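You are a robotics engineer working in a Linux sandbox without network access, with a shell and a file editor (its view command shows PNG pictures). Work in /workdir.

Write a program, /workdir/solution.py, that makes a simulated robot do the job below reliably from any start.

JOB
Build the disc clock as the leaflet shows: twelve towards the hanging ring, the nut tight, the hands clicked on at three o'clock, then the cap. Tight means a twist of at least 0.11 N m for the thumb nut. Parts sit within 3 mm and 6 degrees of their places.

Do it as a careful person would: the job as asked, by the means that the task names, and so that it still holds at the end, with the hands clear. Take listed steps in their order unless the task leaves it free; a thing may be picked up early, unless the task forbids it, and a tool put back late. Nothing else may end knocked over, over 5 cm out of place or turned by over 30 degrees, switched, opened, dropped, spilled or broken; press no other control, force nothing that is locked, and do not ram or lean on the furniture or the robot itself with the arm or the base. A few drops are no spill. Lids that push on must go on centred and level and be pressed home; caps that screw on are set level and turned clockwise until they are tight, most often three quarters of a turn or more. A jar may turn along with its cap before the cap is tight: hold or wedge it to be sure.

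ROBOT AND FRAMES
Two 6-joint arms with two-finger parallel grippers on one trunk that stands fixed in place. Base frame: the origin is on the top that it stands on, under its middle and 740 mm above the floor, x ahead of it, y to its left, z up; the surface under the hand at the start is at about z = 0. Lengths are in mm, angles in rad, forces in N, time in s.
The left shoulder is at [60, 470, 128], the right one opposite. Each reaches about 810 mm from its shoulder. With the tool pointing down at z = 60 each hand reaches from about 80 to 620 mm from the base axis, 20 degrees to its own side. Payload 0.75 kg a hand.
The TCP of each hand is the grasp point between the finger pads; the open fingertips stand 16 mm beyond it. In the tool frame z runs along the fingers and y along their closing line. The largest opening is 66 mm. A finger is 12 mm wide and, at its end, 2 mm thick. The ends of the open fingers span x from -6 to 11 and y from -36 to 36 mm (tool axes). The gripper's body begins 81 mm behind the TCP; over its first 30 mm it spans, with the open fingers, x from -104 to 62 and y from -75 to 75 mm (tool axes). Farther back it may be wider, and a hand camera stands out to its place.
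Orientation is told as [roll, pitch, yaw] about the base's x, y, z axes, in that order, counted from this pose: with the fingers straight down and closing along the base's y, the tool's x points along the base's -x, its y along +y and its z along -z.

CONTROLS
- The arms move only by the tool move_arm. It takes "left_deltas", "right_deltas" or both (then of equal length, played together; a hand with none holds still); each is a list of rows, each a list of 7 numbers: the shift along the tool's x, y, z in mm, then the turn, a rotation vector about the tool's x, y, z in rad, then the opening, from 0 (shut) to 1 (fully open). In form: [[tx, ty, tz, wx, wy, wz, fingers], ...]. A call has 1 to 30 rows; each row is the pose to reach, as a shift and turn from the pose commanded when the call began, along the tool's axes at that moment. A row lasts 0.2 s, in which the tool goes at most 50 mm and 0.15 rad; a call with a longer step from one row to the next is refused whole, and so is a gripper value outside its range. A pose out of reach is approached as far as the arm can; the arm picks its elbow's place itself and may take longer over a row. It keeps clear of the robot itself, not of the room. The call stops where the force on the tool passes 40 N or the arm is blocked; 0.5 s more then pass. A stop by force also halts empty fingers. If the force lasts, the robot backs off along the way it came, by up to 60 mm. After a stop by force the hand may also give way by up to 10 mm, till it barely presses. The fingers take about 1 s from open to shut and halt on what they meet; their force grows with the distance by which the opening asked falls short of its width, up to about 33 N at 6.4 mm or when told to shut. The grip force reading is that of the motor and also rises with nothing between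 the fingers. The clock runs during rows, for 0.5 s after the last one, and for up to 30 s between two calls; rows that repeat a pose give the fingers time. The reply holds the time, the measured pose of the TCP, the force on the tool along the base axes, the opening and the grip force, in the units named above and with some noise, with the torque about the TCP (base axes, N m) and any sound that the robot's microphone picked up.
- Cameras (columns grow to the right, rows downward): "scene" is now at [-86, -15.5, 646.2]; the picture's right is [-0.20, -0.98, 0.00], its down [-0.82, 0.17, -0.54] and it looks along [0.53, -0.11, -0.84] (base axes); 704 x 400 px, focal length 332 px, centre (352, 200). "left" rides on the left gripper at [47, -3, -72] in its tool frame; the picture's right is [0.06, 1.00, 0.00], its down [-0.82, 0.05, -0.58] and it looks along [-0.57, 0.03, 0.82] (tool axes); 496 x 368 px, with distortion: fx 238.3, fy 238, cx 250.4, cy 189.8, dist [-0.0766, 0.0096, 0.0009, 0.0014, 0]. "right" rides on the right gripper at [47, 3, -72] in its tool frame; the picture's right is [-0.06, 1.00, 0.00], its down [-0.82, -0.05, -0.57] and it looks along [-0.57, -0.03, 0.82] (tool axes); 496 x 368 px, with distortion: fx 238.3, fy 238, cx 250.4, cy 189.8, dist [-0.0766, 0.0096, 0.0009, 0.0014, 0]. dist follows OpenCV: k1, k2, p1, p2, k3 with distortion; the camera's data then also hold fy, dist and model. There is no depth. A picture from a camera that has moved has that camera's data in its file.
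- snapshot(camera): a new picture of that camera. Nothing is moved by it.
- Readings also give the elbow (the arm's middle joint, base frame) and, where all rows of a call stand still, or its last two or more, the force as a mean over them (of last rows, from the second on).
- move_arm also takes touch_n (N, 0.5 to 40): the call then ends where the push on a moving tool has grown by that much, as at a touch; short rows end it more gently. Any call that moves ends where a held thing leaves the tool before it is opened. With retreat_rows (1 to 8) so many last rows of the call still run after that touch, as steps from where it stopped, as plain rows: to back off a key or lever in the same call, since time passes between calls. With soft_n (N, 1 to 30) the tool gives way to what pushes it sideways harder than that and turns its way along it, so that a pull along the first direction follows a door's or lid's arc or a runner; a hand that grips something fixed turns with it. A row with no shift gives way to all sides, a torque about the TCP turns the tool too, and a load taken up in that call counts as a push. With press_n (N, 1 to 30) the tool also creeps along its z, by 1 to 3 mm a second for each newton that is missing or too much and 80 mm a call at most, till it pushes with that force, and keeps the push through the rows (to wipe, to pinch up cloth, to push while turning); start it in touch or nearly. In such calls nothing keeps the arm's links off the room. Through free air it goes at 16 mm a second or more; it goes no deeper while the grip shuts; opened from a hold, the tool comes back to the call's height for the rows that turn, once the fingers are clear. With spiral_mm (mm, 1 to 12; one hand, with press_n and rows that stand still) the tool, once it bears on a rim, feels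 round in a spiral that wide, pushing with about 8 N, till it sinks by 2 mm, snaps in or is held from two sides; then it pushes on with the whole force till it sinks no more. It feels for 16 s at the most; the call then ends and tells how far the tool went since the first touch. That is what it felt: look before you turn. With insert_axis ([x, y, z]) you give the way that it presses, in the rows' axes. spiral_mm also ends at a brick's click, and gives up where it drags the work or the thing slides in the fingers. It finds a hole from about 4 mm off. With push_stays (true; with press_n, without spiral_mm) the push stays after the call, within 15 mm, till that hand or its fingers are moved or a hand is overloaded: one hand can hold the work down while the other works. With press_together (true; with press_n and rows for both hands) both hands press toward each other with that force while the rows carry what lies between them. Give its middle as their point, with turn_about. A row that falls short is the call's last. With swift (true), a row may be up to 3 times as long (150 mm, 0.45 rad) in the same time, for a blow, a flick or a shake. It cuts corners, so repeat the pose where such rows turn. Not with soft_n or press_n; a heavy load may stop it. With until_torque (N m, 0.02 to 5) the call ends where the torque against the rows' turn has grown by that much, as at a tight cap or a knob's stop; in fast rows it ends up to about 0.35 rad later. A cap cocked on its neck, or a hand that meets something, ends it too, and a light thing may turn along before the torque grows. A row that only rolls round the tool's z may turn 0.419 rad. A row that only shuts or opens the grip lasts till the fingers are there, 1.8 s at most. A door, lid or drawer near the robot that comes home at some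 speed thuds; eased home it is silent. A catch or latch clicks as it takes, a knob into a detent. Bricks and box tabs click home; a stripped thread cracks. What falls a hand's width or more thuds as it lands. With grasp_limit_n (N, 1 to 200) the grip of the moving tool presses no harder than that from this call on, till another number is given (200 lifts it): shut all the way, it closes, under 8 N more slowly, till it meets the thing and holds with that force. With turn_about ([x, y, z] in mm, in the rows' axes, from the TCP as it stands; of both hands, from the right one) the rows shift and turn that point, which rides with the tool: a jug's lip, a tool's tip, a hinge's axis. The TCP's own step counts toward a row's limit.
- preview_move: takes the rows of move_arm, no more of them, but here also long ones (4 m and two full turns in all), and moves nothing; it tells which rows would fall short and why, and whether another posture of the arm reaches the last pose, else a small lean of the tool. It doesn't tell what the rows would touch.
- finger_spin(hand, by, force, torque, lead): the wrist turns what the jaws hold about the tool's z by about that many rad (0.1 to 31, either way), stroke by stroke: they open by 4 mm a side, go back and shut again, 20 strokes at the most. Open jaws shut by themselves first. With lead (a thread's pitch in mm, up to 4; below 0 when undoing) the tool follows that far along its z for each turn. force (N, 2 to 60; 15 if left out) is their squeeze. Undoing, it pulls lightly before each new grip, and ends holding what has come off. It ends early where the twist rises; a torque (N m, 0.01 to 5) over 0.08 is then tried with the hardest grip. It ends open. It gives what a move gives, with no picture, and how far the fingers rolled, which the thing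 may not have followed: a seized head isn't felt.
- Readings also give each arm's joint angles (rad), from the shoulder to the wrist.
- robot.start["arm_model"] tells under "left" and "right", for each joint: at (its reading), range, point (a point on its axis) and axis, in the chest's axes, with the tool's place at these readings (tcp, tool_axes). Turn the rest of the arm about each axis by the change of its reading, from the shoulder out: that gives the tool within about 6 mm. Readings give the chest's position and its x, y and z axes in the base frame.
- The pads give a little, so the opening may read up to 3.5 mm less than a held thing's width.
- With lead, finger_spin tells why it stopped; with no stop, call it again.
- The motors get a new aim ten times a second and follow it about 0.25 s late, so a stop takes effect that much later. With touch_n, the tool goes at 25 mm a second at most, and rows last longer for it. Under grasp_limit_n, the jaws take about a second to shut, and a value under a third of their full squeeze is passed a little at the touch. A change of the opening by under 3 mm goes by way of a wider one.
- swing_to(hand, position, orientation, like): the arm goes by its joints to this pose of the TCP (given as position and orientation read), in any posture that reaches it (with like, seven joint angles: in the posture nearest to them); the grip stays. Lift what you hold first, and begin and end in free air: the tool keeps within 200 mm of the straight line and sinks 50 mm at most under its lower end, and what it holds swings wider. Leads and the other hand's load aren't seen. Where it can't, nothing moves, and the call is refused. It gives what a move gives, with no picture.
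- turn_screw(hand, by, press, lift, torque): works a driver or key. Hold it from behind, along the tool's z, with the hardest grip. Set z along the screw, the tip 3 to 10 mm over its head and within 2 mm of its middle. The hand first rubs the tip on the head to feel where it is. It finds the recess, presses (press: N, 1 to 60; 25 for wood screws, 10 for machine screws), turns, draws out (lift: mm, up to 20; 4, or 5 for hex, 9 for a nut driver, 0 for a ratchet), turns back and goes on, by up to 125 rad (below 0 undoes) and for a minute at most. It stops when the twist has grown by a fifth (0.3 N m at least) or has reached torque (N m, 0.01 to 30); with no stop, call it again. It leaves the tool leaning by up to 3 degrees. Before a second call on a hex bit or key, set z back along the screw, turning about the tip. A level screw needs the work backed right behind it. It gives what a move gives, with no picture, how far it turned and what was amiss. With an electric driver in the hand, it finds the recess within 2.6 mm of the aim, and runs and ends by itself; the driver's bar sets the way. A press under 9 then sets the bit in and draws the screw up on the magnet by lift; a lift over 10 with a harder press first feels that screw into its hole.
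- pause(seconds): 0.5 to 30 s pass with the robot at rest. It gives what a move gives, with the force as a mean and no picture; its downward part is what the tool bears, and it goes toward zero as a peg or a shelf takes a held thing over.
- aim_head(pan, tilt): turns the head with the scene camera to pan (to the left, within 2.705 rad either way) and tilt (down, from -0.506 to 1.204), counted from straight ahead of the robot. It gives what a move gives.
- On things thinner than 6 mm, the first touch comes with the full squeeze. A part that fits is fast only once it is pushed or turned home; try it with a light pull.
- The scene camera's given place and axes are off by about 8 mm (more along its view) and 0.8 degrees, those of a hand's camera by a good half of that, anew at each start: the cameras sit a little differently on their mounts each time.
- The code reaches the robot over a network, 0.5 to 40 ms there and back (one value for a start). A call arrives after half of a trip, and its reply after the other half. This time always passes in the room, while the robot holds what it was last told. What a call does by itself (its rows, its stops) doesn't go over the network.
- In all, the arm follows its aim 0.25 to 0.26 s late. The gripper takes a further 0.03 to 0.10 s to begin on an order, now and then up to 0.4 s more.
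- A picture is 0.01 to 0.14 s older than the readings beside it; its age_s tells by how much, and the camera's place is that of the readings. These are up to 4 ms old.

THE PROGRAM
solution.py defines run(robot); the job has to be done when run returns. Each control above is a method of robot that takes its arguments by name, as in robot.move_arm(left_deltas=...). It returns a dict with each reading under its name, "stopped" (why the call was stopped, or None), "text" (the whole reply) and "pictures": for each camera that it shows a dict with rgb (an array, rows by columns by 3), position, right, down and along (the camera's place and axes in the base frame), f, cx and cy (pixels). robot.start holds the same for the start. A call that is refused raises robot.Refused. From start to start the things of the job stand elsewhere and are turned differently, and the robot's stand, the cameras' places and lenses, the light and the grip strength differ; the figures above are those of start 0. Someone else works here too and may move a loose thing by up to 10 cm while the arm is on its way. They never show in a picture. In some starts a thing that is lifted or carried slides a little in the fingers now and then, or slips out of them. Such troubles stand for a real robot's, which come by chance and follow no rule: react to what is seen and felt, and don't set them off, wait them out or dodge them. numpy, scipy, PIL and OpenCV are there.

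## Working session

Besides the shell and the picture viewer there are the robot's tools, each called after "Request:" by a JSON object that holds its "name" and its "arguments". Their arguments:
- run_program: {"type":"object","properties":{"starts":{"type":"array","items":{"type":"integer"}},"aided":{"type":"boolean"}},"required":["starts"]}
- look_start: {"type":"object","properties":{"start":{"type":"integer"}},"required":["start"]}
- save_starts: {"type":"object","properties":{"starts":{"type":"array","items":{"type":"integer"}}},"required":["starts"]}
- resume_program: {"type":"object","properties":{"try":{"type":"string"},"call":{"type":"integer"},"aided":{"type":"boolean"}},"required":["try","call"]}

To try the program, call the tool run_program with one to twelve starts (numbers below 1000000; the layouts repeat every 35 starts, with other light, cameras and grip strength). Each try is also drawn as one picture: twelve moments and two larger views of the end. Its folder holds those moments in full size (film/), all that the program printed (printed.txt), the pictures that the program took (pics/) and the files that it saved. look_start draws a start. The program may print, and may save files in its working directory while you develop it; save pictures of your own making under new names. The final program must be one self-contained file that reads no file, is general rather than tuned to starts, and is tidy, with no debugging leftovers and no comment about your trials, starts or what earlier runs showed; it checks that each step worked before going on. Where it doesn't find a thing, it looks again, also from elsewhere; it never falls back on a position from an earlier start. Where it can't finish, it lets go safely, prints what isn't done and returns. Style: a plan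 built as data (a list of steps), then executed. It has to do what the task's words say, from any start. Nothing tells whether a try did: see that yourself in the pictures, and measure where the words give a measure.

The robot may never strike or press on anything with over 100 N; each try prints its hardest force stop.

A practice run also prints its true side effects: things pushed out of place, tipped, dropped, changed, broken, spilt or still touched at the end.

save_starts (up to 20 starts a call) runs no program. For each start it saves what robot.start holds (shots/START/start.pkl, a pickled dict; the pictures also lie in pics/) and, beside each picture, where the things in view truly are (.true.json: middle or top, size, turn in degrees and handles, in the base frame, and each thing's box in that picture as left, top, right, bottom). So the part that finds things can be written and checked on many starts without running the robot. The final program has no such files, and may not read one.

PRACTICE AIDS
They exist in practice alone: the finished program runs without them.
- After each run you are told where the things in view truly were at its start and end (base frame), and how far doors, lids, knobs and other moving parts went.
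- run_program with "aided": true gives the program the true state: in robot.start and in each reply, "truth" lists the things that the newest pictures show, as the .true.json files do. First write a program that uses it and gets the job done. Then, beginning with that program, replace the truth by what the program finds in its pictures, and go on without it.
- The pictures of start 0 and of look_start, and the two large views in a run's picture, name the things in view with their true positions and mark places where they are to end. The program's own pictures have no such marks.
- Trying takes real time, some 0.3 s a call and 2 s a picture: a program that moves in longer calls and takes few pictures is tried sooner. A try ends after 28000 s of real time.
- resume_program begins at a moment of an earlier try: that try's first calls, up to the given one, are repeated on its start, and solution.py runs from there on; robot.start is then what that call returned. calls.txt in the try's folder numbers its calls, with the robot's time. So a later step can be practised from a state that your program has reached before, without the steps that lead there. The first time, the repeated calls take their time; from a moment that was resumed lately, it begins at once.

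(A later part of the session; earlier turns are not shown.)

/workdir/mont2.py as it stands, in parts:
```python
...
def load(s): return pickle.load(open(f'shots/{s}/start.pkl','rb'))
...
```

```bash
cd /workdir; ls runs/004_start0 runs/004_start0/pics; head -c 5000 runs/004_start0/printed.txt; head -8 runs/004_start0/calls.txt | cut -c1-300
```

```text
runs/004_start0:
calls.txt
film
film.png
log.pkl
pics
printed.txt
solution.py

runs/004_start0/pics:
000_left.json
000_left.png
000_right.json
000_right.png
000_scene.json
000_scene.png
004_right.json
004_right.png
009_right.json
009_right.png
014_right.json
014_right.png
018_right.json
018_right.png
023_right.json
023_right.png
028_right.json
028_right.png
032_right.json
032_right.png
037_right.json
037_right.png
042_left.json
042_left.png
044_left.json
044_left.png
047_scene.json
047_scene.png
/workdir/runs/004_start0 ['.link', 'solution.py', 'printed.txt', 'pics'] True 3.13.15 (main, Aug  5 2026, 12:25:43) [GCC 15.3.0] ['Refused', '_answer', '_n', 'start']
[{'name': 'clock plaque', 'centre': [211.0, -20.0, 10.0], 'size': [150.0, 168.0, 20.0], 'yaw': -5.0, 'tilt': 0, 'foot_top_z': [0.0, 20.0]}, {'name': 'rubber spacer', 'centre': [219.0, -431.0, 5.0], 'size': [32.0, 32.0, 9.0], 'yaw': -90.0, 'tilt': 0, 'foot_top_z': [0.0, 9.0]}, {'name': 'painted dial', 'centre': [150.0, 224.0, 35.0], 'size': [120.0, 120.0, 11.0], 'yaw': -39.0, 'tilt': 0, 'foot_top_z': [30.0, 41.0]}, {'name': 'brass washer', 'centre': [273.0, -310.0, 18.0], 'size': [25.0, 25.0, 2.0], 'yaw': -90.0, 'tilt': 0, 'foot_top_z': [17.0, 19.0]}, {'name': 'clock movement', 'centre': [364.0, -285.0, 31.0], 'size': [56.0, 56.0, 61.0], 'yaw': -158.0, 'tilt': 0, 'foot_top_z': [0.0, 61.0]}, {'name': 'thumb nut', 'centre': [163.0, -303.0, 14.0], 'size': [24.0, 24.0,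 9.0], 'yaw': 6.0, 'tilt': 0, 'foot_top_z': [9.0, 18.0]}, {'name': 'hour hand', 'centre': [138.0, -244.0, 21.0], 'size': [44.0, 15.0, 8.0], 'yaw': -90.0, 'tilt': 0, 'foot_top_z': [17.0, 25.0]}, {'name': 'minute hand', 'centre': [147.0, -175.0, 21.0], 'size': [15.0, 62.0, 8.0], 'yaw': -90.0, 'tilt': 0, 'foot_top_z': [17.0, 25.0]}, {'name': 'centre cap', 'centre': [277.0, -234.0, 15.0], 'size': [13.0, 13.0, 11.0], 'yaw': -91.0, 'tilt': 0, 'foot_top_z': [9.0, 20.0]}, {'name': 'clock parts board', 'centre': [198.0, -235.0, 12.0], 'size': [210.0, 210.0, 23.0], 'yaw': -90.0, 'tilt': 0, 'foot_top_z': [0.0, 23.0]}, {'name': 'clock leaflet', 'centre': [431.0, -10.0, 133.0], 'size': [420.0, 193.0, 265.0], 'yaw': -91.0, 'tilt': 0, 'foot_top_z': [0.0, 265.0]}, {'name': 'dial rest', 'centre': [150.0, 224.0, 18.0], 'size': [130.0, 130.0, 36.0], 'yaw': -64.0, 'tilt': 0, 'foot_top_z': [0.0, 36.0]}]
 right goal [300, -330, 200] [0, 0, 0] -> [302.7, -329.7, 198.0] [-0.005, 0.002, 0.0] [3.1, 1.3, 1.0] None 1.4 [] 0.9
clock: 1.4
left_position: [395.5, 469.5, 242.4]
left_orientation: [0.0, 0.019, 0.002]
left_ft_force: [-0.6, 0.4, -0.9]
left_ft_torque: [0.04, -0.05, 0.03]
left_gripper_width: 66.1
left_grasp_force: 0.0
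left_joint angles: [0.0, -0.066, 0.0, 1.602, 0.0, 1.627, 0.003]
left_elbow: [100.1, 470.2, 430.9]
right_position: [302.7, -329.7, 198.0]
right_orientation: [-0.005, 0.002, 0.0]
right_ft_force: [3.1, 1.3, 1.0]
right_ft_torque: [0.0, 0.02, 0.05]
right_gripper_width: 66.1
right_grasp_force: 0.0
right_joint angles: [0.527, -0.25, 0.0, 1.939, -0.003, 1.457, 0.525]
right_elbow: [46.0, -478.1, 433.1]
right joints allow a turn about the tool's z of: [2.443, -3.491]
chest position: [-0.1, 0.1, 128.1]
chest axes: [[1.0, 0.0, 0.0], [0.0, 1.0, 0.0], [0.0, 0.0, 1.0]]
head pan, tilt: [-0.206, 0.997]
 right goal [np.float64(364.0), np.float64(-285.0), 130] [0, 0, 0] -> [359.9, -289.9, 131.3] [-0.007, 0.002, 0.0] [-1.9, -1.9, -1.6] None 2.7 [] 1.15
clock movement right goal [np.float64(364.0), np.float64(-285.0), np.float64(91.0)] [0, 0, 0] -> [370.5, -281.4, 96.3] [0.009, -0.015, -0.001] [0.5, 0.5, 1.2] None 3.6 [] 0.6
snap clock movement ['stopped', 'text', 'taken', 'truth', 'pictures'] 1.0
 right goal [370.5, -281.4, 130] [0, 0, 0] -> [365.8, -283.8, 117.4] [-0.014, 0.022, -0.002] [-1.5, 0.3, -1.5] None 4.6 [] 0.92
 right goal [np.float64(219.0), np.float64(-431.0), 130] [0, 0, 1.0] -> [221.5, -426.0, 135.8] [-0.007, -0.03, 1.003] [2.2, 2.1, 1.4] None 6.9 [] 1.77
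rubber spacer right goal [np.float64(219.0), np.float64(-431.0), np.float64(45.0)] [0, 0, 1.0] -> [219.8, -431.8, 55.4] [-0.007, -0.007, 1.002] [0.9, -0.4, 1.9] None 8.2 [] 1.46
snap rubber spacer ['stopped', 'text', 'taken', 'truth', 'pictures'] 0.87
 right goal [219.8, -431.8, 130] [0, 0, 1.0] -> [213.6, -433.3, 123.1] [0.014, 0.014, 1.002] [-0.9, -0.7, -2.5] None 9.6 [] 0.8
 right goal [np.float64(273.0), np.float64(-310.0), 130] [0, 0, 0] -> [275.5, -312.3, 131.9] [-0.007, 0.002, -0.002] [-2.2, -1.5, -1.1] None 11.9 [] 2.0
brass washer right goal [np.float64(273.0), np.float64(-310.0), np.float64(48.0)] [0, 0, 0] -> [280.3, -306.0, 54.5] [0.007, -0.017, -0.005] [0.3, -0.7, 0.2] None 13.1 [] 1.76
snap brass washer ['stopped', 'text', 'taken', 'truth', 'pictures'] 0.91
 right goal [280.3, -306.0, 130] [0, 0, 0] -> [275.5, -308.4, 119.7] [-0.014, 0.015, 0.0] [0.1, 0.6, -2.3] None 14.2 [] 0.72
 right goal [np.float64(163.0), np.float64(-303.0), 130] [0, 0, 0] -> [167.4, -301.7, 135.8] [0.011, -0.011, 0.007] [0.8, 0.8, 0.8] None 15.6 [] 0.85
thumb nut right goal [np.float64(163.0), np.float64(-303.0), np.float64(44.0)] [0, 0, 0] -> [163.3, -303.4, 47.3] [0.005, -0.009, -0.004] [0.3, 0.3, 0.7] None 16.9 [] 0.95
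snap thumb nut ['stopped', 'text', 'taken', 'truth', 'pictures'] 0.94
 right goal [163.3, -303.4, 130] [0, 0, 0] -> [159.7, -306.8, 121.6] [-0.019, 0.012, -0.003] [-1.0, 0.0, -1.2] None 18.1 [] 0.77
 right goal [np.float64(277.0), np.float64(-234.0), 130] [0, 0, 0] -> [274.6, -232.3, 132.9] [0.007, 0.005, 0.005] [-2.0, -1.8, -0.1] None 19.6 1 1.4 s move_arm
2 2.7 s move_arm
3 3.6 s move_arm
4 3.6 s snapshot
5 4.6 s move_arm
6 6.9 s move_arm
7 8.2 s move_arm
8 8.3 s snapshot
```

```bash
cd /workdir; cat > grid.py <<'E'
import sys,cv2,numpy as np
# usage: grid.py out cols scale [crop x0,y0,x1,y1 | -] files...
out,cols,sc,crop=sys.argv[1],int(sys.argv[2]),float(sys.argv[3]),sys.argv[4]
ims=[]
for f in sys.argv[5:]:
    im=cv2.imread(f)
    if crop!='-':
        a=[int(v) for v in crop.split(',')]; im=im[a[1]:a[3],a[0]:a[2]]
    im=cv2.resize(im,None,fx=sc,fy=sc,interpolation=cv2.INTER_CUBIC if sc>=1 else cv2.INTER_AREA)
    cv2.putText(im,f.split('/')[-1][:-4],(3,14),0,0.5,(0,0,255),1); ims.append(im)
H=max(i.shape[0] for i in ims);W=max(i.shape[1] for i in ims)
ims=[np.pad(i,((0,H-i.shape[0]),(0,W-i.shape[1]),(0,0))) for i in ims]
while len(ims)%cols: ims.append(ims[0]*0)
cv2.imwrite(out,np.vstack([np.hstack(ims[i:i+cols]) for i in range(0,len(ims),cols)]))
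E
cd runs/004_start0/pics; python3 /workdir/grid.py /workdir/tmp/a.png 3 1.1 - 004_right.png 009_right.png 014_right.png 018_right.png 023_right.png 028_right.png 032_right.png 037_right.png 044_left.png
```

```text
(no output)
```

View /workdir/tmp/a.png

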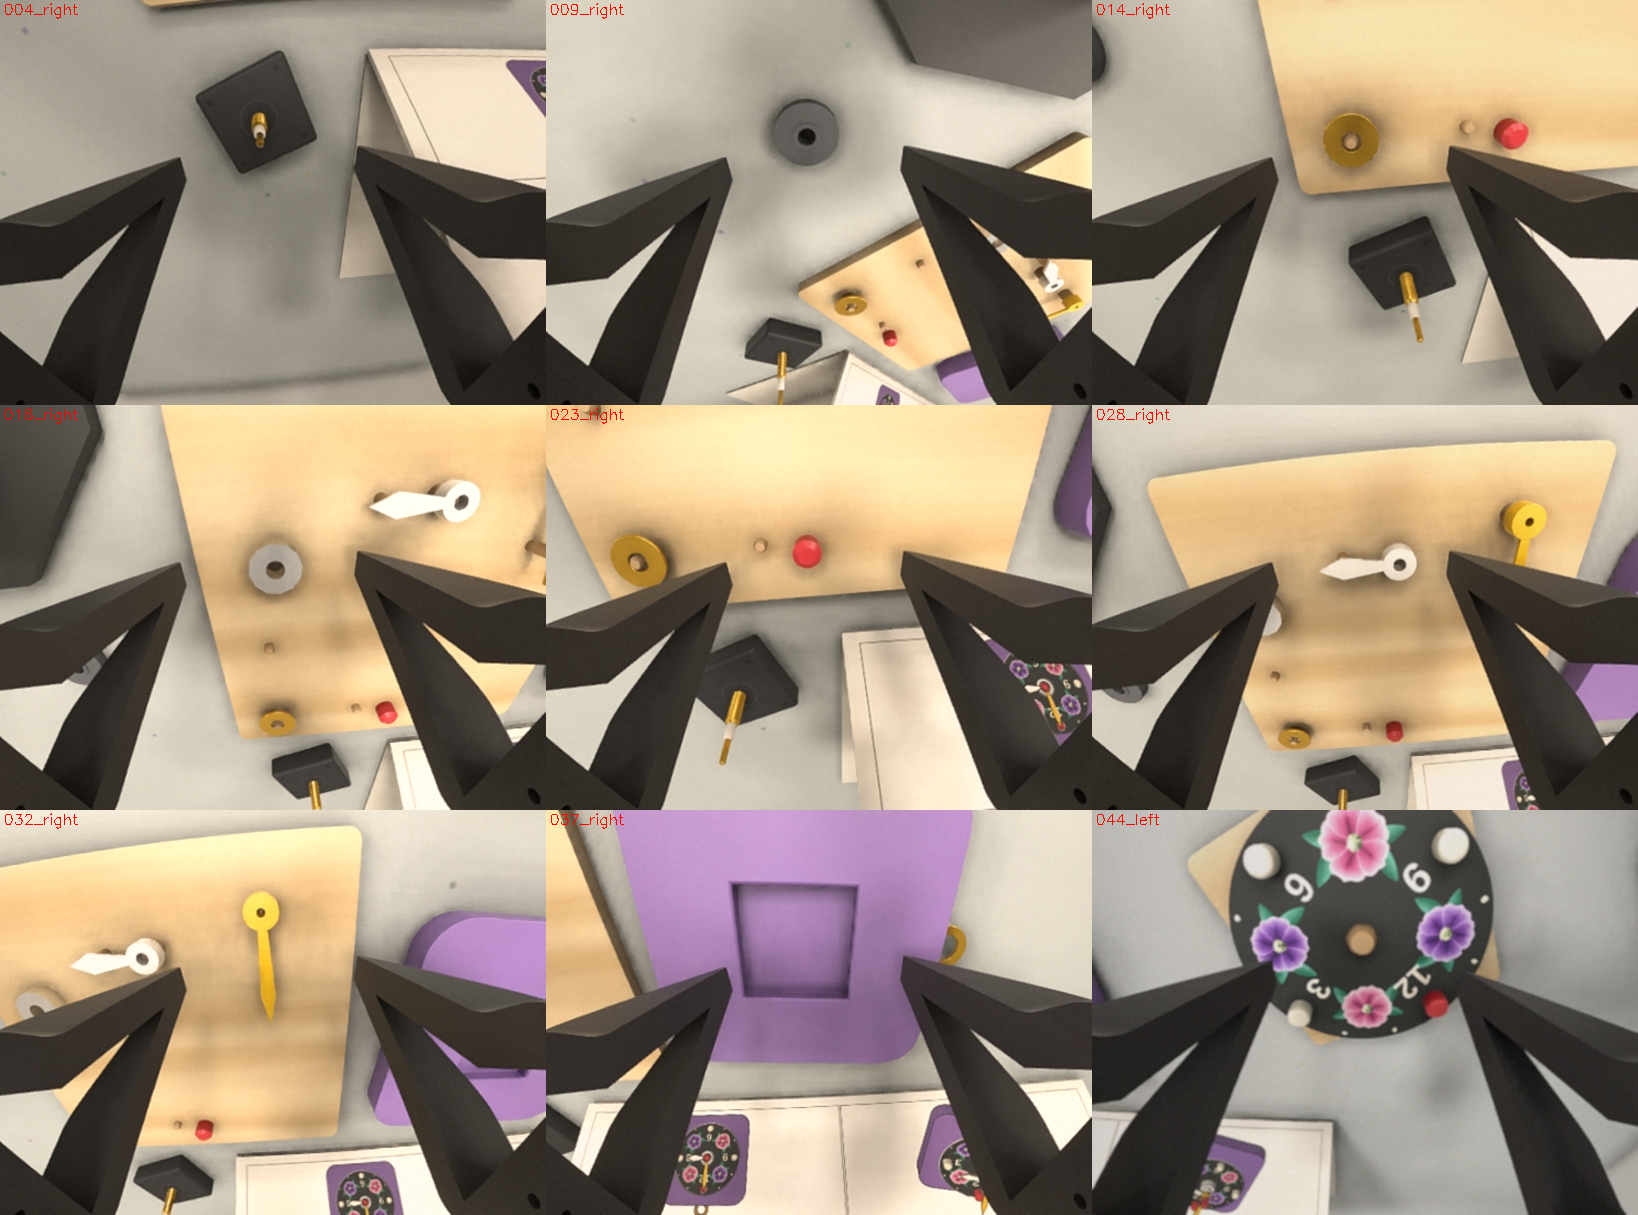

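View /workdir/runs/004_start0/film.png

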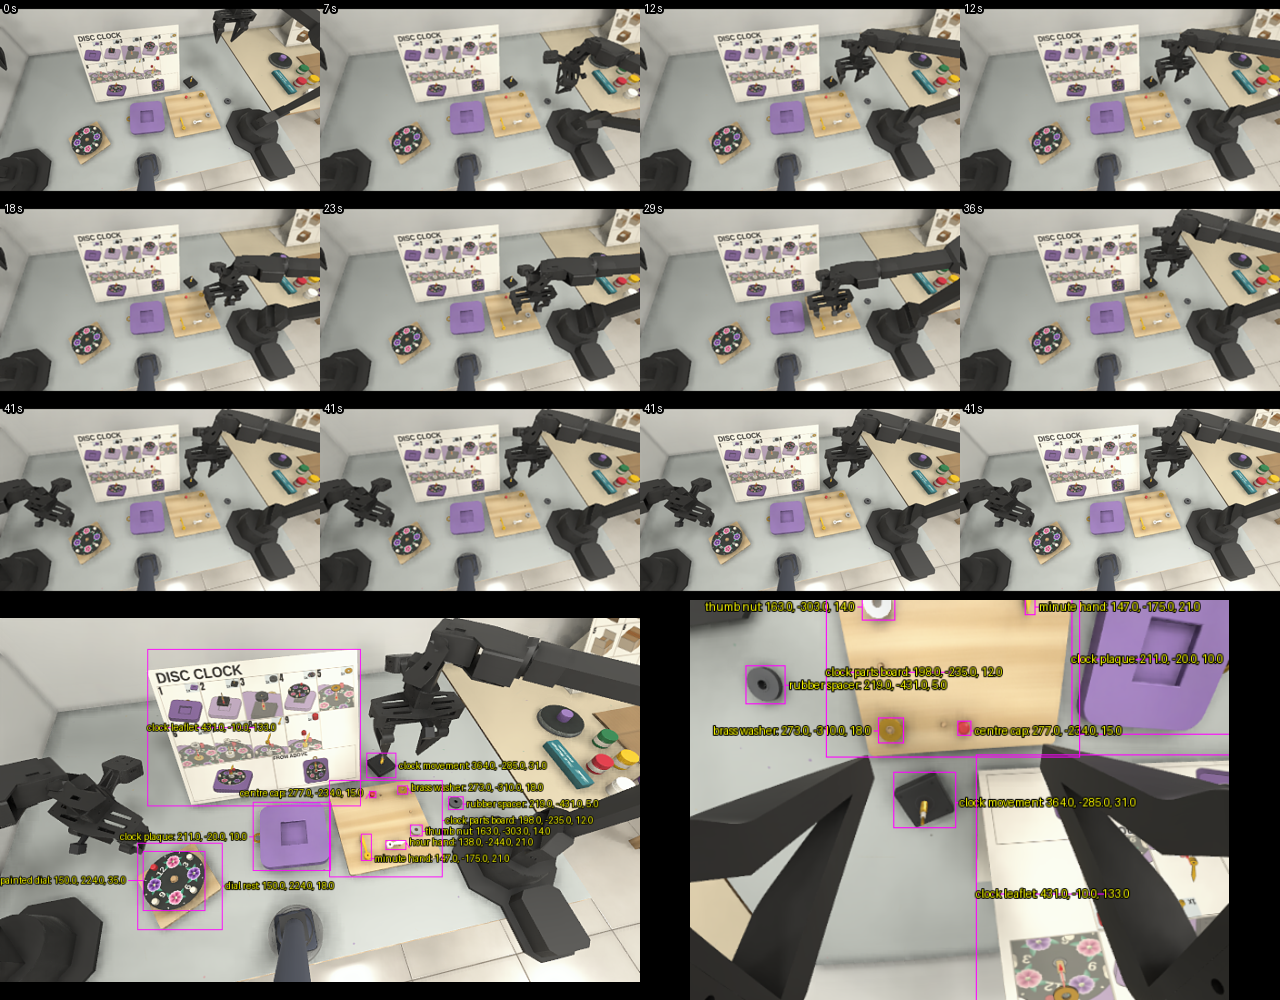

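```bash
cd /workdir; cat > dev.py <<'E'
import numpy as np, pickle, os, time, sys
from scipy.spatial.transform import Rotation as Rot
R0=np.diag([-1.,1,-1])
def Rof(o): return Rot.from_euler('xyz',o).as_matrix()@R0
class D:
    def __init__(s,robot):
        s.robot=robot; s.r=robot.start; s.LOG=[]; s.MV=[]
        s.cmd={h:s.pose(h) for h in ('left','right')}; s.g={'left':1,'right':1}
        s.T={t['name']:t for t in robot.start.get('truth',[])}
    def pose(s,h): return np.array(s.r[h+'_position']),Rof(s.r[h+'_orientation'])
    def rel(s,h,d,w=(0,0,0),n=None,hold=0,tag='',**k):
        P,R=s.cmd[h]; d=np.array(d,float); w=np.array(w,float)
        dl=R.T@d; wl=R.T@w
        n=n or int(max(np.linalg.norm(d)/30,np.linalg.norm(w)/0.12))+1
        rows=[list(np.r_[dl*(i+1)/n,wl*(i+1)/n,s.g[h]]) for i in range(n)]; rows+=[rows[-1]]*hold
        s.r=s.robot.move_arm(**{h+'_deltas':rows},**k)
        s.cmd[h]=(P+d,Rot.from_rotvec(w).as_matrix()@R)
        s.MV.append((tag,h,s.cmd[h],{k:v for k,v in s.r.items() if k not in('pictures','truth')}))
        return s.r
    def go(s,h,p,o,**k):
        P,R=s.cmd[h]; R1=Rof(o) if np.ndim(o)==1 else o
        return s.rel(h,np.array(p)-P,Rot.from_matrix(R1@R.T).as_rotvec(),**k)
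    def snap(s,h,tag=''):
        r=s.robot.snapshot(camera=h)
        s.LOG.append((tag,h,dict(r['pictures'][h]),{k:v for k,v in s.r.items() if k!='pictures'},r.get('truth')))
        return r
    def save(s): pickle.dump((s.LOG,s.MV,{k:v for k,v in s.robot.start.items()}),open('log.pkl','wb'))
E
cat > solution.py <<'E'
import sys; sys.path.insert(0,'/workdir')
from dev import *
def run(robot):
    d=D(robot); h='right'
    d.go(h,[280,-250,180],[0,0,0])
    print(robot.preview_move(right_deltas=[[0,0,0,0,0,0,1],[0,400,0,0,0,0,1],[0,500,0,0,0,0,1]]))
    d.go(h,[200,-20,110],[0,0,0])
    for ax in range(3):
        for sg,n in((1,8),(-1,14),(1,7)):
            for i in range(n):
                v=np.zeros(3); v[ax]=sg*2; d.rel(h,v,tag=f'ax{ax}')
    for i in range(3):
        r=robot.pause(seconds=3); print(r['right_position'],r['right_orientation'],r['right_ft_force'])
    d.go(h,[250,-200,150],[0,0,0])
    c=np.array(d.T['clock movement']['centre'])
    d.go(h,c+[-45,0,60],[0,-0.7,0]); d.go(h,c+[-35,0,28],[0,-0.7,0],hold=2); d.snap(h,'mov side')
    d.go(h,c+[-22,0,33],[0,-0.9,0],hold=2); d.snap(h,'mov side')
    d.go(h,c+[-45,0,100],[0,-0.7,0]);
    for n,off in (('hour hand',[0,10,0]),('minute hand',[-22,0,0]),('brass washer',[0,0,0]),('centre cap',[0,0,0])):
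        c=np.array(d.T[n]['centre'])+off
        o=[0,-0.6,0.9]
        d.go(h,c+[-10,-12,90],o); d.go(h,c+[-10,-12,30],o,hold=2); d.snap(h,n); d.go(h,c+[-10,-12,90],o)
    h='left'; c=np.array(d.T['painted dial']['centre'])
    o=[0,-0.7,-1.0]
    d.go(h,c+[-30,45,130],o); d.go(h,c+[-30,45,35],o,hold=2); d.snap(h,'dial');d.go(h,c+[-30,45,130],o)
    d.save()
E
```

```text
(no output)
```

Request:
{"name": "run_program", "arguments": {"starts": [0], "aided": true}}

```text
start 0: the program ran to its end; ended at 109 s after 120 calls; force stops 0; side effects: none; picture: runs/005_start0/film.png
truly, at the start (base frame, mm): clock plaque middle [211.0, -20.0, 10.0], turned -5.0 degrees; rubber spacer middle [219.0, -431.0, 5.0], turned -90.0 degrees; painted dial middle [150.0, 224.0, 35.0], turned -39.0 degrees; brass washer middle [273.0, -310.0, 18.0], turned -90.0 degrees; clock movement middle [364.0, -285.0, 31.0], turned -158.0 degrees; thumb nut middle [163.0, -303.0, 14.0], turned 6.0 degrees; hour hand middle [138.0, -244.0, 21.0], turned -90.0 degrees; minute hand middle [147.0, -175.0, 21.0], turned -90.0 degrees; centre cap middle [277.0, -234.0, 15.0], turned -91.0 degrees; clock parts board middle [198.0, -235.0, 12.0], turned -90.0 degrees; clock leaflet middle [431.0, -10.0, 133.0], turned -91.0 degrees; dial rest middle [150.0, 224.0, 18.0], turned -64.0 degrees
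truly, at the end (base frame, mm): clock plaque middle [211.0, -20.0, 10.0], turned -5.0 degrees; rubber spacer middle [219.0, -431.0, 5.0], turned -90.0 degrees; painted dial middle [150.0, 224.0, 35.0], turned -39.0 degrees; clock movement middle [364.0, -285.0, 31.0], turned -158.0 degrees; thumb nut middle [163.0, -303.0, 14.0], turned 6.0 degrees; hour hand middle [138.0, -244.0, 21.0], turned -90.0 degrees; minute hand middle [147.0, -175.0, 21.0], turned -90.0 degrees; centre cap middle [277.0, -234.0, 15.0], turned -91.0 degrees; clock parts board middle [198.0, -235.0, 12.0], turned -90.0 degrees; dial rest middle [150.0, 224.0, 18.0], turned -64.0 degrees; clock leaflet middle [431.0, -10.0, 133.0], turned -91.0 degrees
{'stopped': None, 'text': 'right hand would fall short: row 2, 3 (row 2: the arm is stretched; short by 115.0 mm and 0.0 rad; no clear posture reaches the last pose from here)', 'right hand would fall short': 'row 2, 3 (row 2: the arm is stretched; short by 115.0 mm and 0.0 rad; no clear posture reaches the last pose from here)', 'truth': [{'name': 'clock plaque', 'centre': [211.0, -20.0, 10.0], 'size': [150.0, 168.0, 20.0], 'yaw': -5.0, 'tilt': 0, 'foot_top_z': [0.0, 20.0]}, {'name': 'rubber spacer', 'centre': [219.0, -431.0, 5.0], 'size': [32.0, 32.0, 9.0], 'yaw': -90.0, 'tilt': 0, 'foot_top_z': [0.0, 9.0]}, {'name': 'painted dial', 'centre': [150.0, 224.0, 35.0], 'size': [120.0, 120.0, 11.0], 'yaw': -39.0, 'tilt': 0, 'foot_top_z': [30.0, 41.0]}, {'name': 'brass washer', 'centre': [273.0, -310.0, 18.0], 'size': [25.0, 25.0, 2.0], 'yaw': -90.0, 'tilt': 0, 'foot_top_z': [17.0, 19.0]}, {'name': 'clock movement', 'centre': [364.0, -285.0, 31.0], 'size': [56.0, 56.0, 61.0], 'yaw': -158.0, 'tilt': 0, 'foot_top_z': [0.0, 61.0]}, {'name': 'thumb nut',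 'centre': [163.0, -303.0, 14.0], 'size': [24.0, 24.0, 9.0], 'yaw': 6.0, 'tilt': 0, 'foot_top_z': [9.0, 18.0]}, {'name': 'hour hand', 'centre': [138.0, -244.0, 21.0], 'size': [44.0, 15.0, 8.0], 'yaw': -90.0, 'tilt': 0, 'foot_top_z': [17.0, 25.0]}, {'name': 'minute hand', 'centre': [147.0, -175.0, 21.0], 'size': [15.0, 62.0, 8.0], 'yaw': -90.0, 'tilt': 0, 'foot_top_z': [17.0, 25.0]}, {'name': 'centre cap', 'centre': [277.0, -234.0, 15.0], 'size': [13.0, 13.0, 11.0], 'yaw': -91.0, 'tilt': 0, 'foot_top_z': [9.0, 20.0]}, {'name': 'clock parts board', 'centre': [198.0, -235.0, 12.0], 'size': [210.0, 210.0, 23.0], 'yaw': -90.0, 'tilt': 0, 'foot_top_z': [0.0, 23.0]}, {'name': 'clock leaflet', 'centre': [431.0, -10.0, 133.0], 'size': [420.0, 193.0, 265.0], 'yaw': -91.0, 'tilt': 0, 'foot_top_z': [0.0, 265.0]}, {'name': 'dial rest', 'centre': [150.0, 224.0, 18.0], 'size': [130.0, 130.0, 36.0], 'yaw': -64.0, 'tilt': 0, 'foot_top_z': [0.0, 36.0]}], 'pictures': {}}
[203.9, -21.2, 102.6] [-0.03, -0.005, 0.002] [-0.5, -1.5, -0.8]
[203.9, -20.8, 103.0] [-0.028, -0.005, 0.002] [0.3, -1.9, -0.8]
[204.2, -20.6, 103.8] [-0.026, -0.007, 0.001] [-0.2, -0.1, -0.9]
```

```bash
cd /workdir; cat > an1.py <<'E'
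import pickle,numpy as np
np.set_printoptions(precision=1,suppress=True,linewidth=200)
L,MV,st=pickle.load(open('runs/005_start0/log.pkl','rb'))
for i,(tag,h,c,r) in enumerate(MV[:90]):
    if i<3 or i%2==1: print(tag,c[0],r[h+'_position'],np.array(r[h+'_position'])-c[0],np.degrees(r[h+'_joint angles'])[[0,1,3,4,5,6]],r[h+'_ft_force'])
E
python3 an1.py; cd runs/005_start0/pics;  python3 /workdir/grid.py /workdir/tmp/a.png 3 2.5 130,40,380,240 $(ls *.png | grep -v 000_)
```

```text
 [ 280. -250.  180.] [282.5, -249.2, 182.1] [2.5 0.8 2.1] [ 45.   -8.2 108.   -0.4  79.7  44.8] [1.2, 0.3, 1.4]
 [200. -20. 110.] [202.5, -25.6, 104.3] [ 2.5 -5.6 -5.7] [72.5 24.6 79.3 -0.7 77.1 72.4] [-0.8, -4.1, -1.6]
ax0 [202. -20. 110.] [203.2, -23.4, 105.4] [ 1.2 -3.4 -4.6] [72.5 24.9 78.7 -0.7 77.4 72.4] [-1.5, -3.7, -0.7]
ax0 [204. -20. 110.] [203.3, -23.3, 105.6] [-0.7 -3.3 -4.4] [72.5 24.9 78.6 -0.7 77.4 72.4] [-1.3, -4.8, -1.0]
ax0 [208. -20. 110.] [207.6, -23.1, 105.4] [-0.4 -3.1 -4.6] [72.  25.2 78.1 -0.7 77.6 72.1] [-1.2, -3.1, -0.4]
ax0 [212. -20. 110.] [211.0, -23.6, 105.5] [-1.  -3.6 -4.5] [71.6 25.4 77.9 -0.7 77.6 71.7] [-1.7, -3.7, -0.2]
ax0 [216. -20. 110.] [215.7, -22.7, 105.6] [-0.3 -2.7 -4.4] [71.1 25.8 77.1 -0.7 78.  71.2] [-1.9, -4.1, -1.2]
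ax0 [212. -20. 110.] [215.8, -22.5, 105.7] [ 3.8 -2.5 -4.3] [71.1 25.8 77.1 -0.7 78.  71.2] [-1.2, -2.4, -0.3]
ax0 [208. -20. 110.] [212.2, -20.9, 105.5] [ 4.2 -0.9 -4.5] [71.6 25.8 77.1 -0.7 77.8 71.6] [0.3, 1.1, 0.5]
ax0 [204. -20. 110.] [209.5, -20.7, 104.8] [ 5.5 -0.7 -5.2] [71.9 25.8 77.2 -0.7 77.8 72. ] [0.6, 2.9, 0.2]
ax0 [200. -20. 110.] [204.7, -21.1, 101.2] [ 4.7 -1.1 -8.8] [72.5 25.8 77.9 -0.7 77.5 72.5] [1.9, 3.3, 0.2]
ax0 [196. -20. 110.] [200.6, -20.1, 101.1] [ 4.6 -0.1 -8.9] [73.  25.8 78.  -0.7 77.4 73. ] [2.1, 4.1, 0.4]
ax0 [192. -20. 110.] [197.6, -21.4, 99.0] [  5.6  -1.4 -11. ] [73.2 25.6 78.6 -0.7 77.2 73.3] [1.7, 4.8, -0.9]
ax0 [188. -20. 110.] [193.5, -21.2, 99.2] [  5.5  -1.2 -10.8] [73.8 25.4 79.  -0.7 77.  73.8] [1.0, 3.4, -0.1]
ax0 [192. -20. 110.] [193.0, -21.7, 99.4] [  1.   -1.7 -10.6] [73.8 25.4 79.  -0.7 77.2 73.9] [0.3, 2.6, -1.3]
ax0 [196. -20. 110.] [195.1, -22.7, 99.5] [ -0.9  -2.7 -10.5] [73.5 25.4 79.  -0.7 77.3 73.6] [0.2, -1.3, -0.7]
ax0 [200. -20. 110.] [198.4, -23.7, 100.0] [ -1.6  -3.7 -10. ] [73.1 25.3 79.  -0.7 77.3 73.1] [-0.5, -1.9, -1.7]
ax1 [202. -18. 110.] [201.7, -21.5, 104.2] [-0.3 -3.5 -5.8] [72.8 25.3 78.1 -0.7 77.5 72.8] [-1.3, -4.0, -0.9]
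ax1 [202. -14. 110.] [203.0, -17.5, 105.6] [ 1.  -3.5 -4.4] [72.8 26.  76.7 -0.7 78.2 72.8] [-1.4, -4.6, -0.9]
ax1 [202. -10. 110.] [204.1, -14.0, 106.5] [ 2.1 -4.  -3.5] [72.8 26.7 75.4 -0.7 78.8 72.8] [-0.9, -4.0, -1.3]
ax1 [202.  -6. 110.] [205.1, -10.0, 105.1] [ 3.1 -4.  -4.9] [72.8 27.6 74.2 -0.7 79.2 72.8] [-2.1, -4.9, -1.2]
ax1 [202.  -6. 110.] [205.9, -7.5, 105.2] [ 3.9 -1.5 -4.8] [72.8 28.1 73.3 -0.7 79.4 72.8] [-0.8, -2.4, -0.3]
ax1 [202. -10. 110.] [205.3, -9.0, 102.0] [ 3.3  1.  -8. ] [72.8 28.1 73.9 -0.7 79.1 72.8] [1.1, 5.2, 0.1]
ax1 [202. -14. 110.] [204.0, -13.2, 99.3] [  2.    0.8 -10.7] [72.8 27.6 75.4 -0.7 78.5 72.8] [0.9, 5.9, 0.7]
ax1 [202. -18. 110.] [202.9, -16.8, 99.5] [  0.9   1.2 -10.5] [72.8 26.8 76.7 -0.8 77.9 72.8] [1.7, 4.8, -0.4]
ax1 [202. -22. 110.] [202.3, -21.2, 99.9] [  0.3   0.8 -10.1] [72.7 25.9 78.  -0.8 77.5 72.8] [1.7, 3.8, 0.0]
ax1 [202. -26. 110.] [202.1, -25.8, 99.6] [  0.1   0.2 -10.4] [72.6 25.  79.5 -0.8 76.9 72.6] [1.2, 5.1, -1.0]
ax1 [202. -30. 110.] [201.9, -29.5, 100.2] [-0.1  0.5 -9.8] [72.5 24.3 80.6 -0.8 76.5 72.5] [1.0, 5.0, -0.8]
ax1 [202. -30. 110.] [202.3, -31.5, 99.8] [  0.3  -1.5 -10.2] [72.4 24.  81.1 -0.8 76.3 72.4] [-1.0, 1.1, -0.7]
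ax1 [202. -26. 110.] [202.5, -30.5, 102.5] [ 0.5 -4.5 -7.5] [72.4 24.  80.6 -0.8 76.8 72.4] [-0.8, -2.6, -0.2]
ax1 [202. -22. 110.] [204.3, -26.2, 105.6] [ 2.3 -4.2 -4.4] [72.3 24.5 79.2 -0.8 77.2 72.4] [-2.6, -3.6, -0.7]
ax1 [202. -18. 110.] [204.8, -21.6, 105.8] [ 2.8 -3.6 -4.2] [72.4 25.3 77.8 -0.8 77.7 72.4] [-1.1, -4.5, -1.8]
ax2 [202. -18. 114.] [204.7, -22.0, 107.3] [ 2.7 -4.  -6.7] [72.4 25.3 77.5 -0.8 78.3 72.4] [-0.9, -2.6, -1.2]
ax2 [202. -18. 118.] [204.5, -22.3, 109.7] [ 2.5 -4.3 -8.3] [72.4 25.4 77.  -0.8 79.  72.4] [-1.2, -2.4, -1.7]
ax2 [202. -18. 122.] [204.7, -21.9, 112.7] [ 2.7 -3.9 -9.3] [72.4 25.4 76.4 -0.8 79.7 72.4] [-0.2, -2.7, -0.8]
ax2 [202. -18. 126.] [204.5, -22.6, 114.5] [  2.5  -4.6 -11.5] [72.5 25.4 76.1 -0.8 80.4 72.5] [-1.1, -2.0, -1.3]
ax2 [202. -18. 122.] [204.8, -20.6, 114.8] [ 2.8 -2.6 -7.2] [72.5 25.3 76.  -0.8 79.8 72.5] [0.1, 0.3, -0.4]
ax2 [202. -18. 118.] [205.2, -19.2, 113.9] [ 3.2 -1.2 -4.1] [72.5 25.3 76.2 -0.8 79.1 72.5] [1.3, 1.9, 1.0]
ax2 [202. -18. 114.] [205.5, -18.3, 112.2] [ 3.5 -0.3 -1.8] [72.5 25.3 76.6 -0.8 78.5 72.5] [0.0, 1.6, 1.0]
ax2 [202. -18. 110.] [205.4, -18.4, 109.4] [ 3.4 -0.4 -0.6] [72.5 25.3 77.1 -0.8 77.8 72.5] [0.0, 1.6, 1.4]
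ax2 [202. -18. 106.] [205.5, -18.0, 106.8] [3.5 0.  0.8] [72.5 25.4 77.4 -0.8 77.2 72.5] [-0.2, 0.3, 1.8]
ax2 [202. -18. 102.] [205.5, -18.0, 102.7] [3.5 0.  0.7] [72.5 25.6 78.  -0.8 76.5 72.5] [0.8, 0.3, 1.4]
ax2 [202. -18.  98.] [205.7, -17.4, 98.8] [3.7 0.6 0.8] [72.5 25.9 78.2 -0.8 75.9 72.5] [0.1, 0.2, 1.2]
ax2 [202. -18. 102.] [205.0, -18.7, 98.6] [ 3.  -0.7 -3.4] [72.5 25.9 78.2 -0.8 76.3 72.5] [0.9, -0.3, 0.4]
ax2 [202. -18. 106.] [204.3, -20.9, 98.7] [ 2.3 -2.9 -7.3] [72.5 25.9 78.2 -0.8 77.  72.5] [-0.1, -1.5, -1.4]
ax2 [202. -18. 110.] [204.2, -21.3, 101.0] [ 2.2 -3.3 -9. ] [72.5 25.9 77.8 -0.8 77.8 72.5] [-1.0, -2.8, -1.5]
 [ 250. -200.  150.] [253.3, -197.6, 148.0] [ 3.3  2.4 -2. ] [ 55.   -2.4 108.4  -0.7  74.3  55.2] [1.4, 3.6, 0.6]
```

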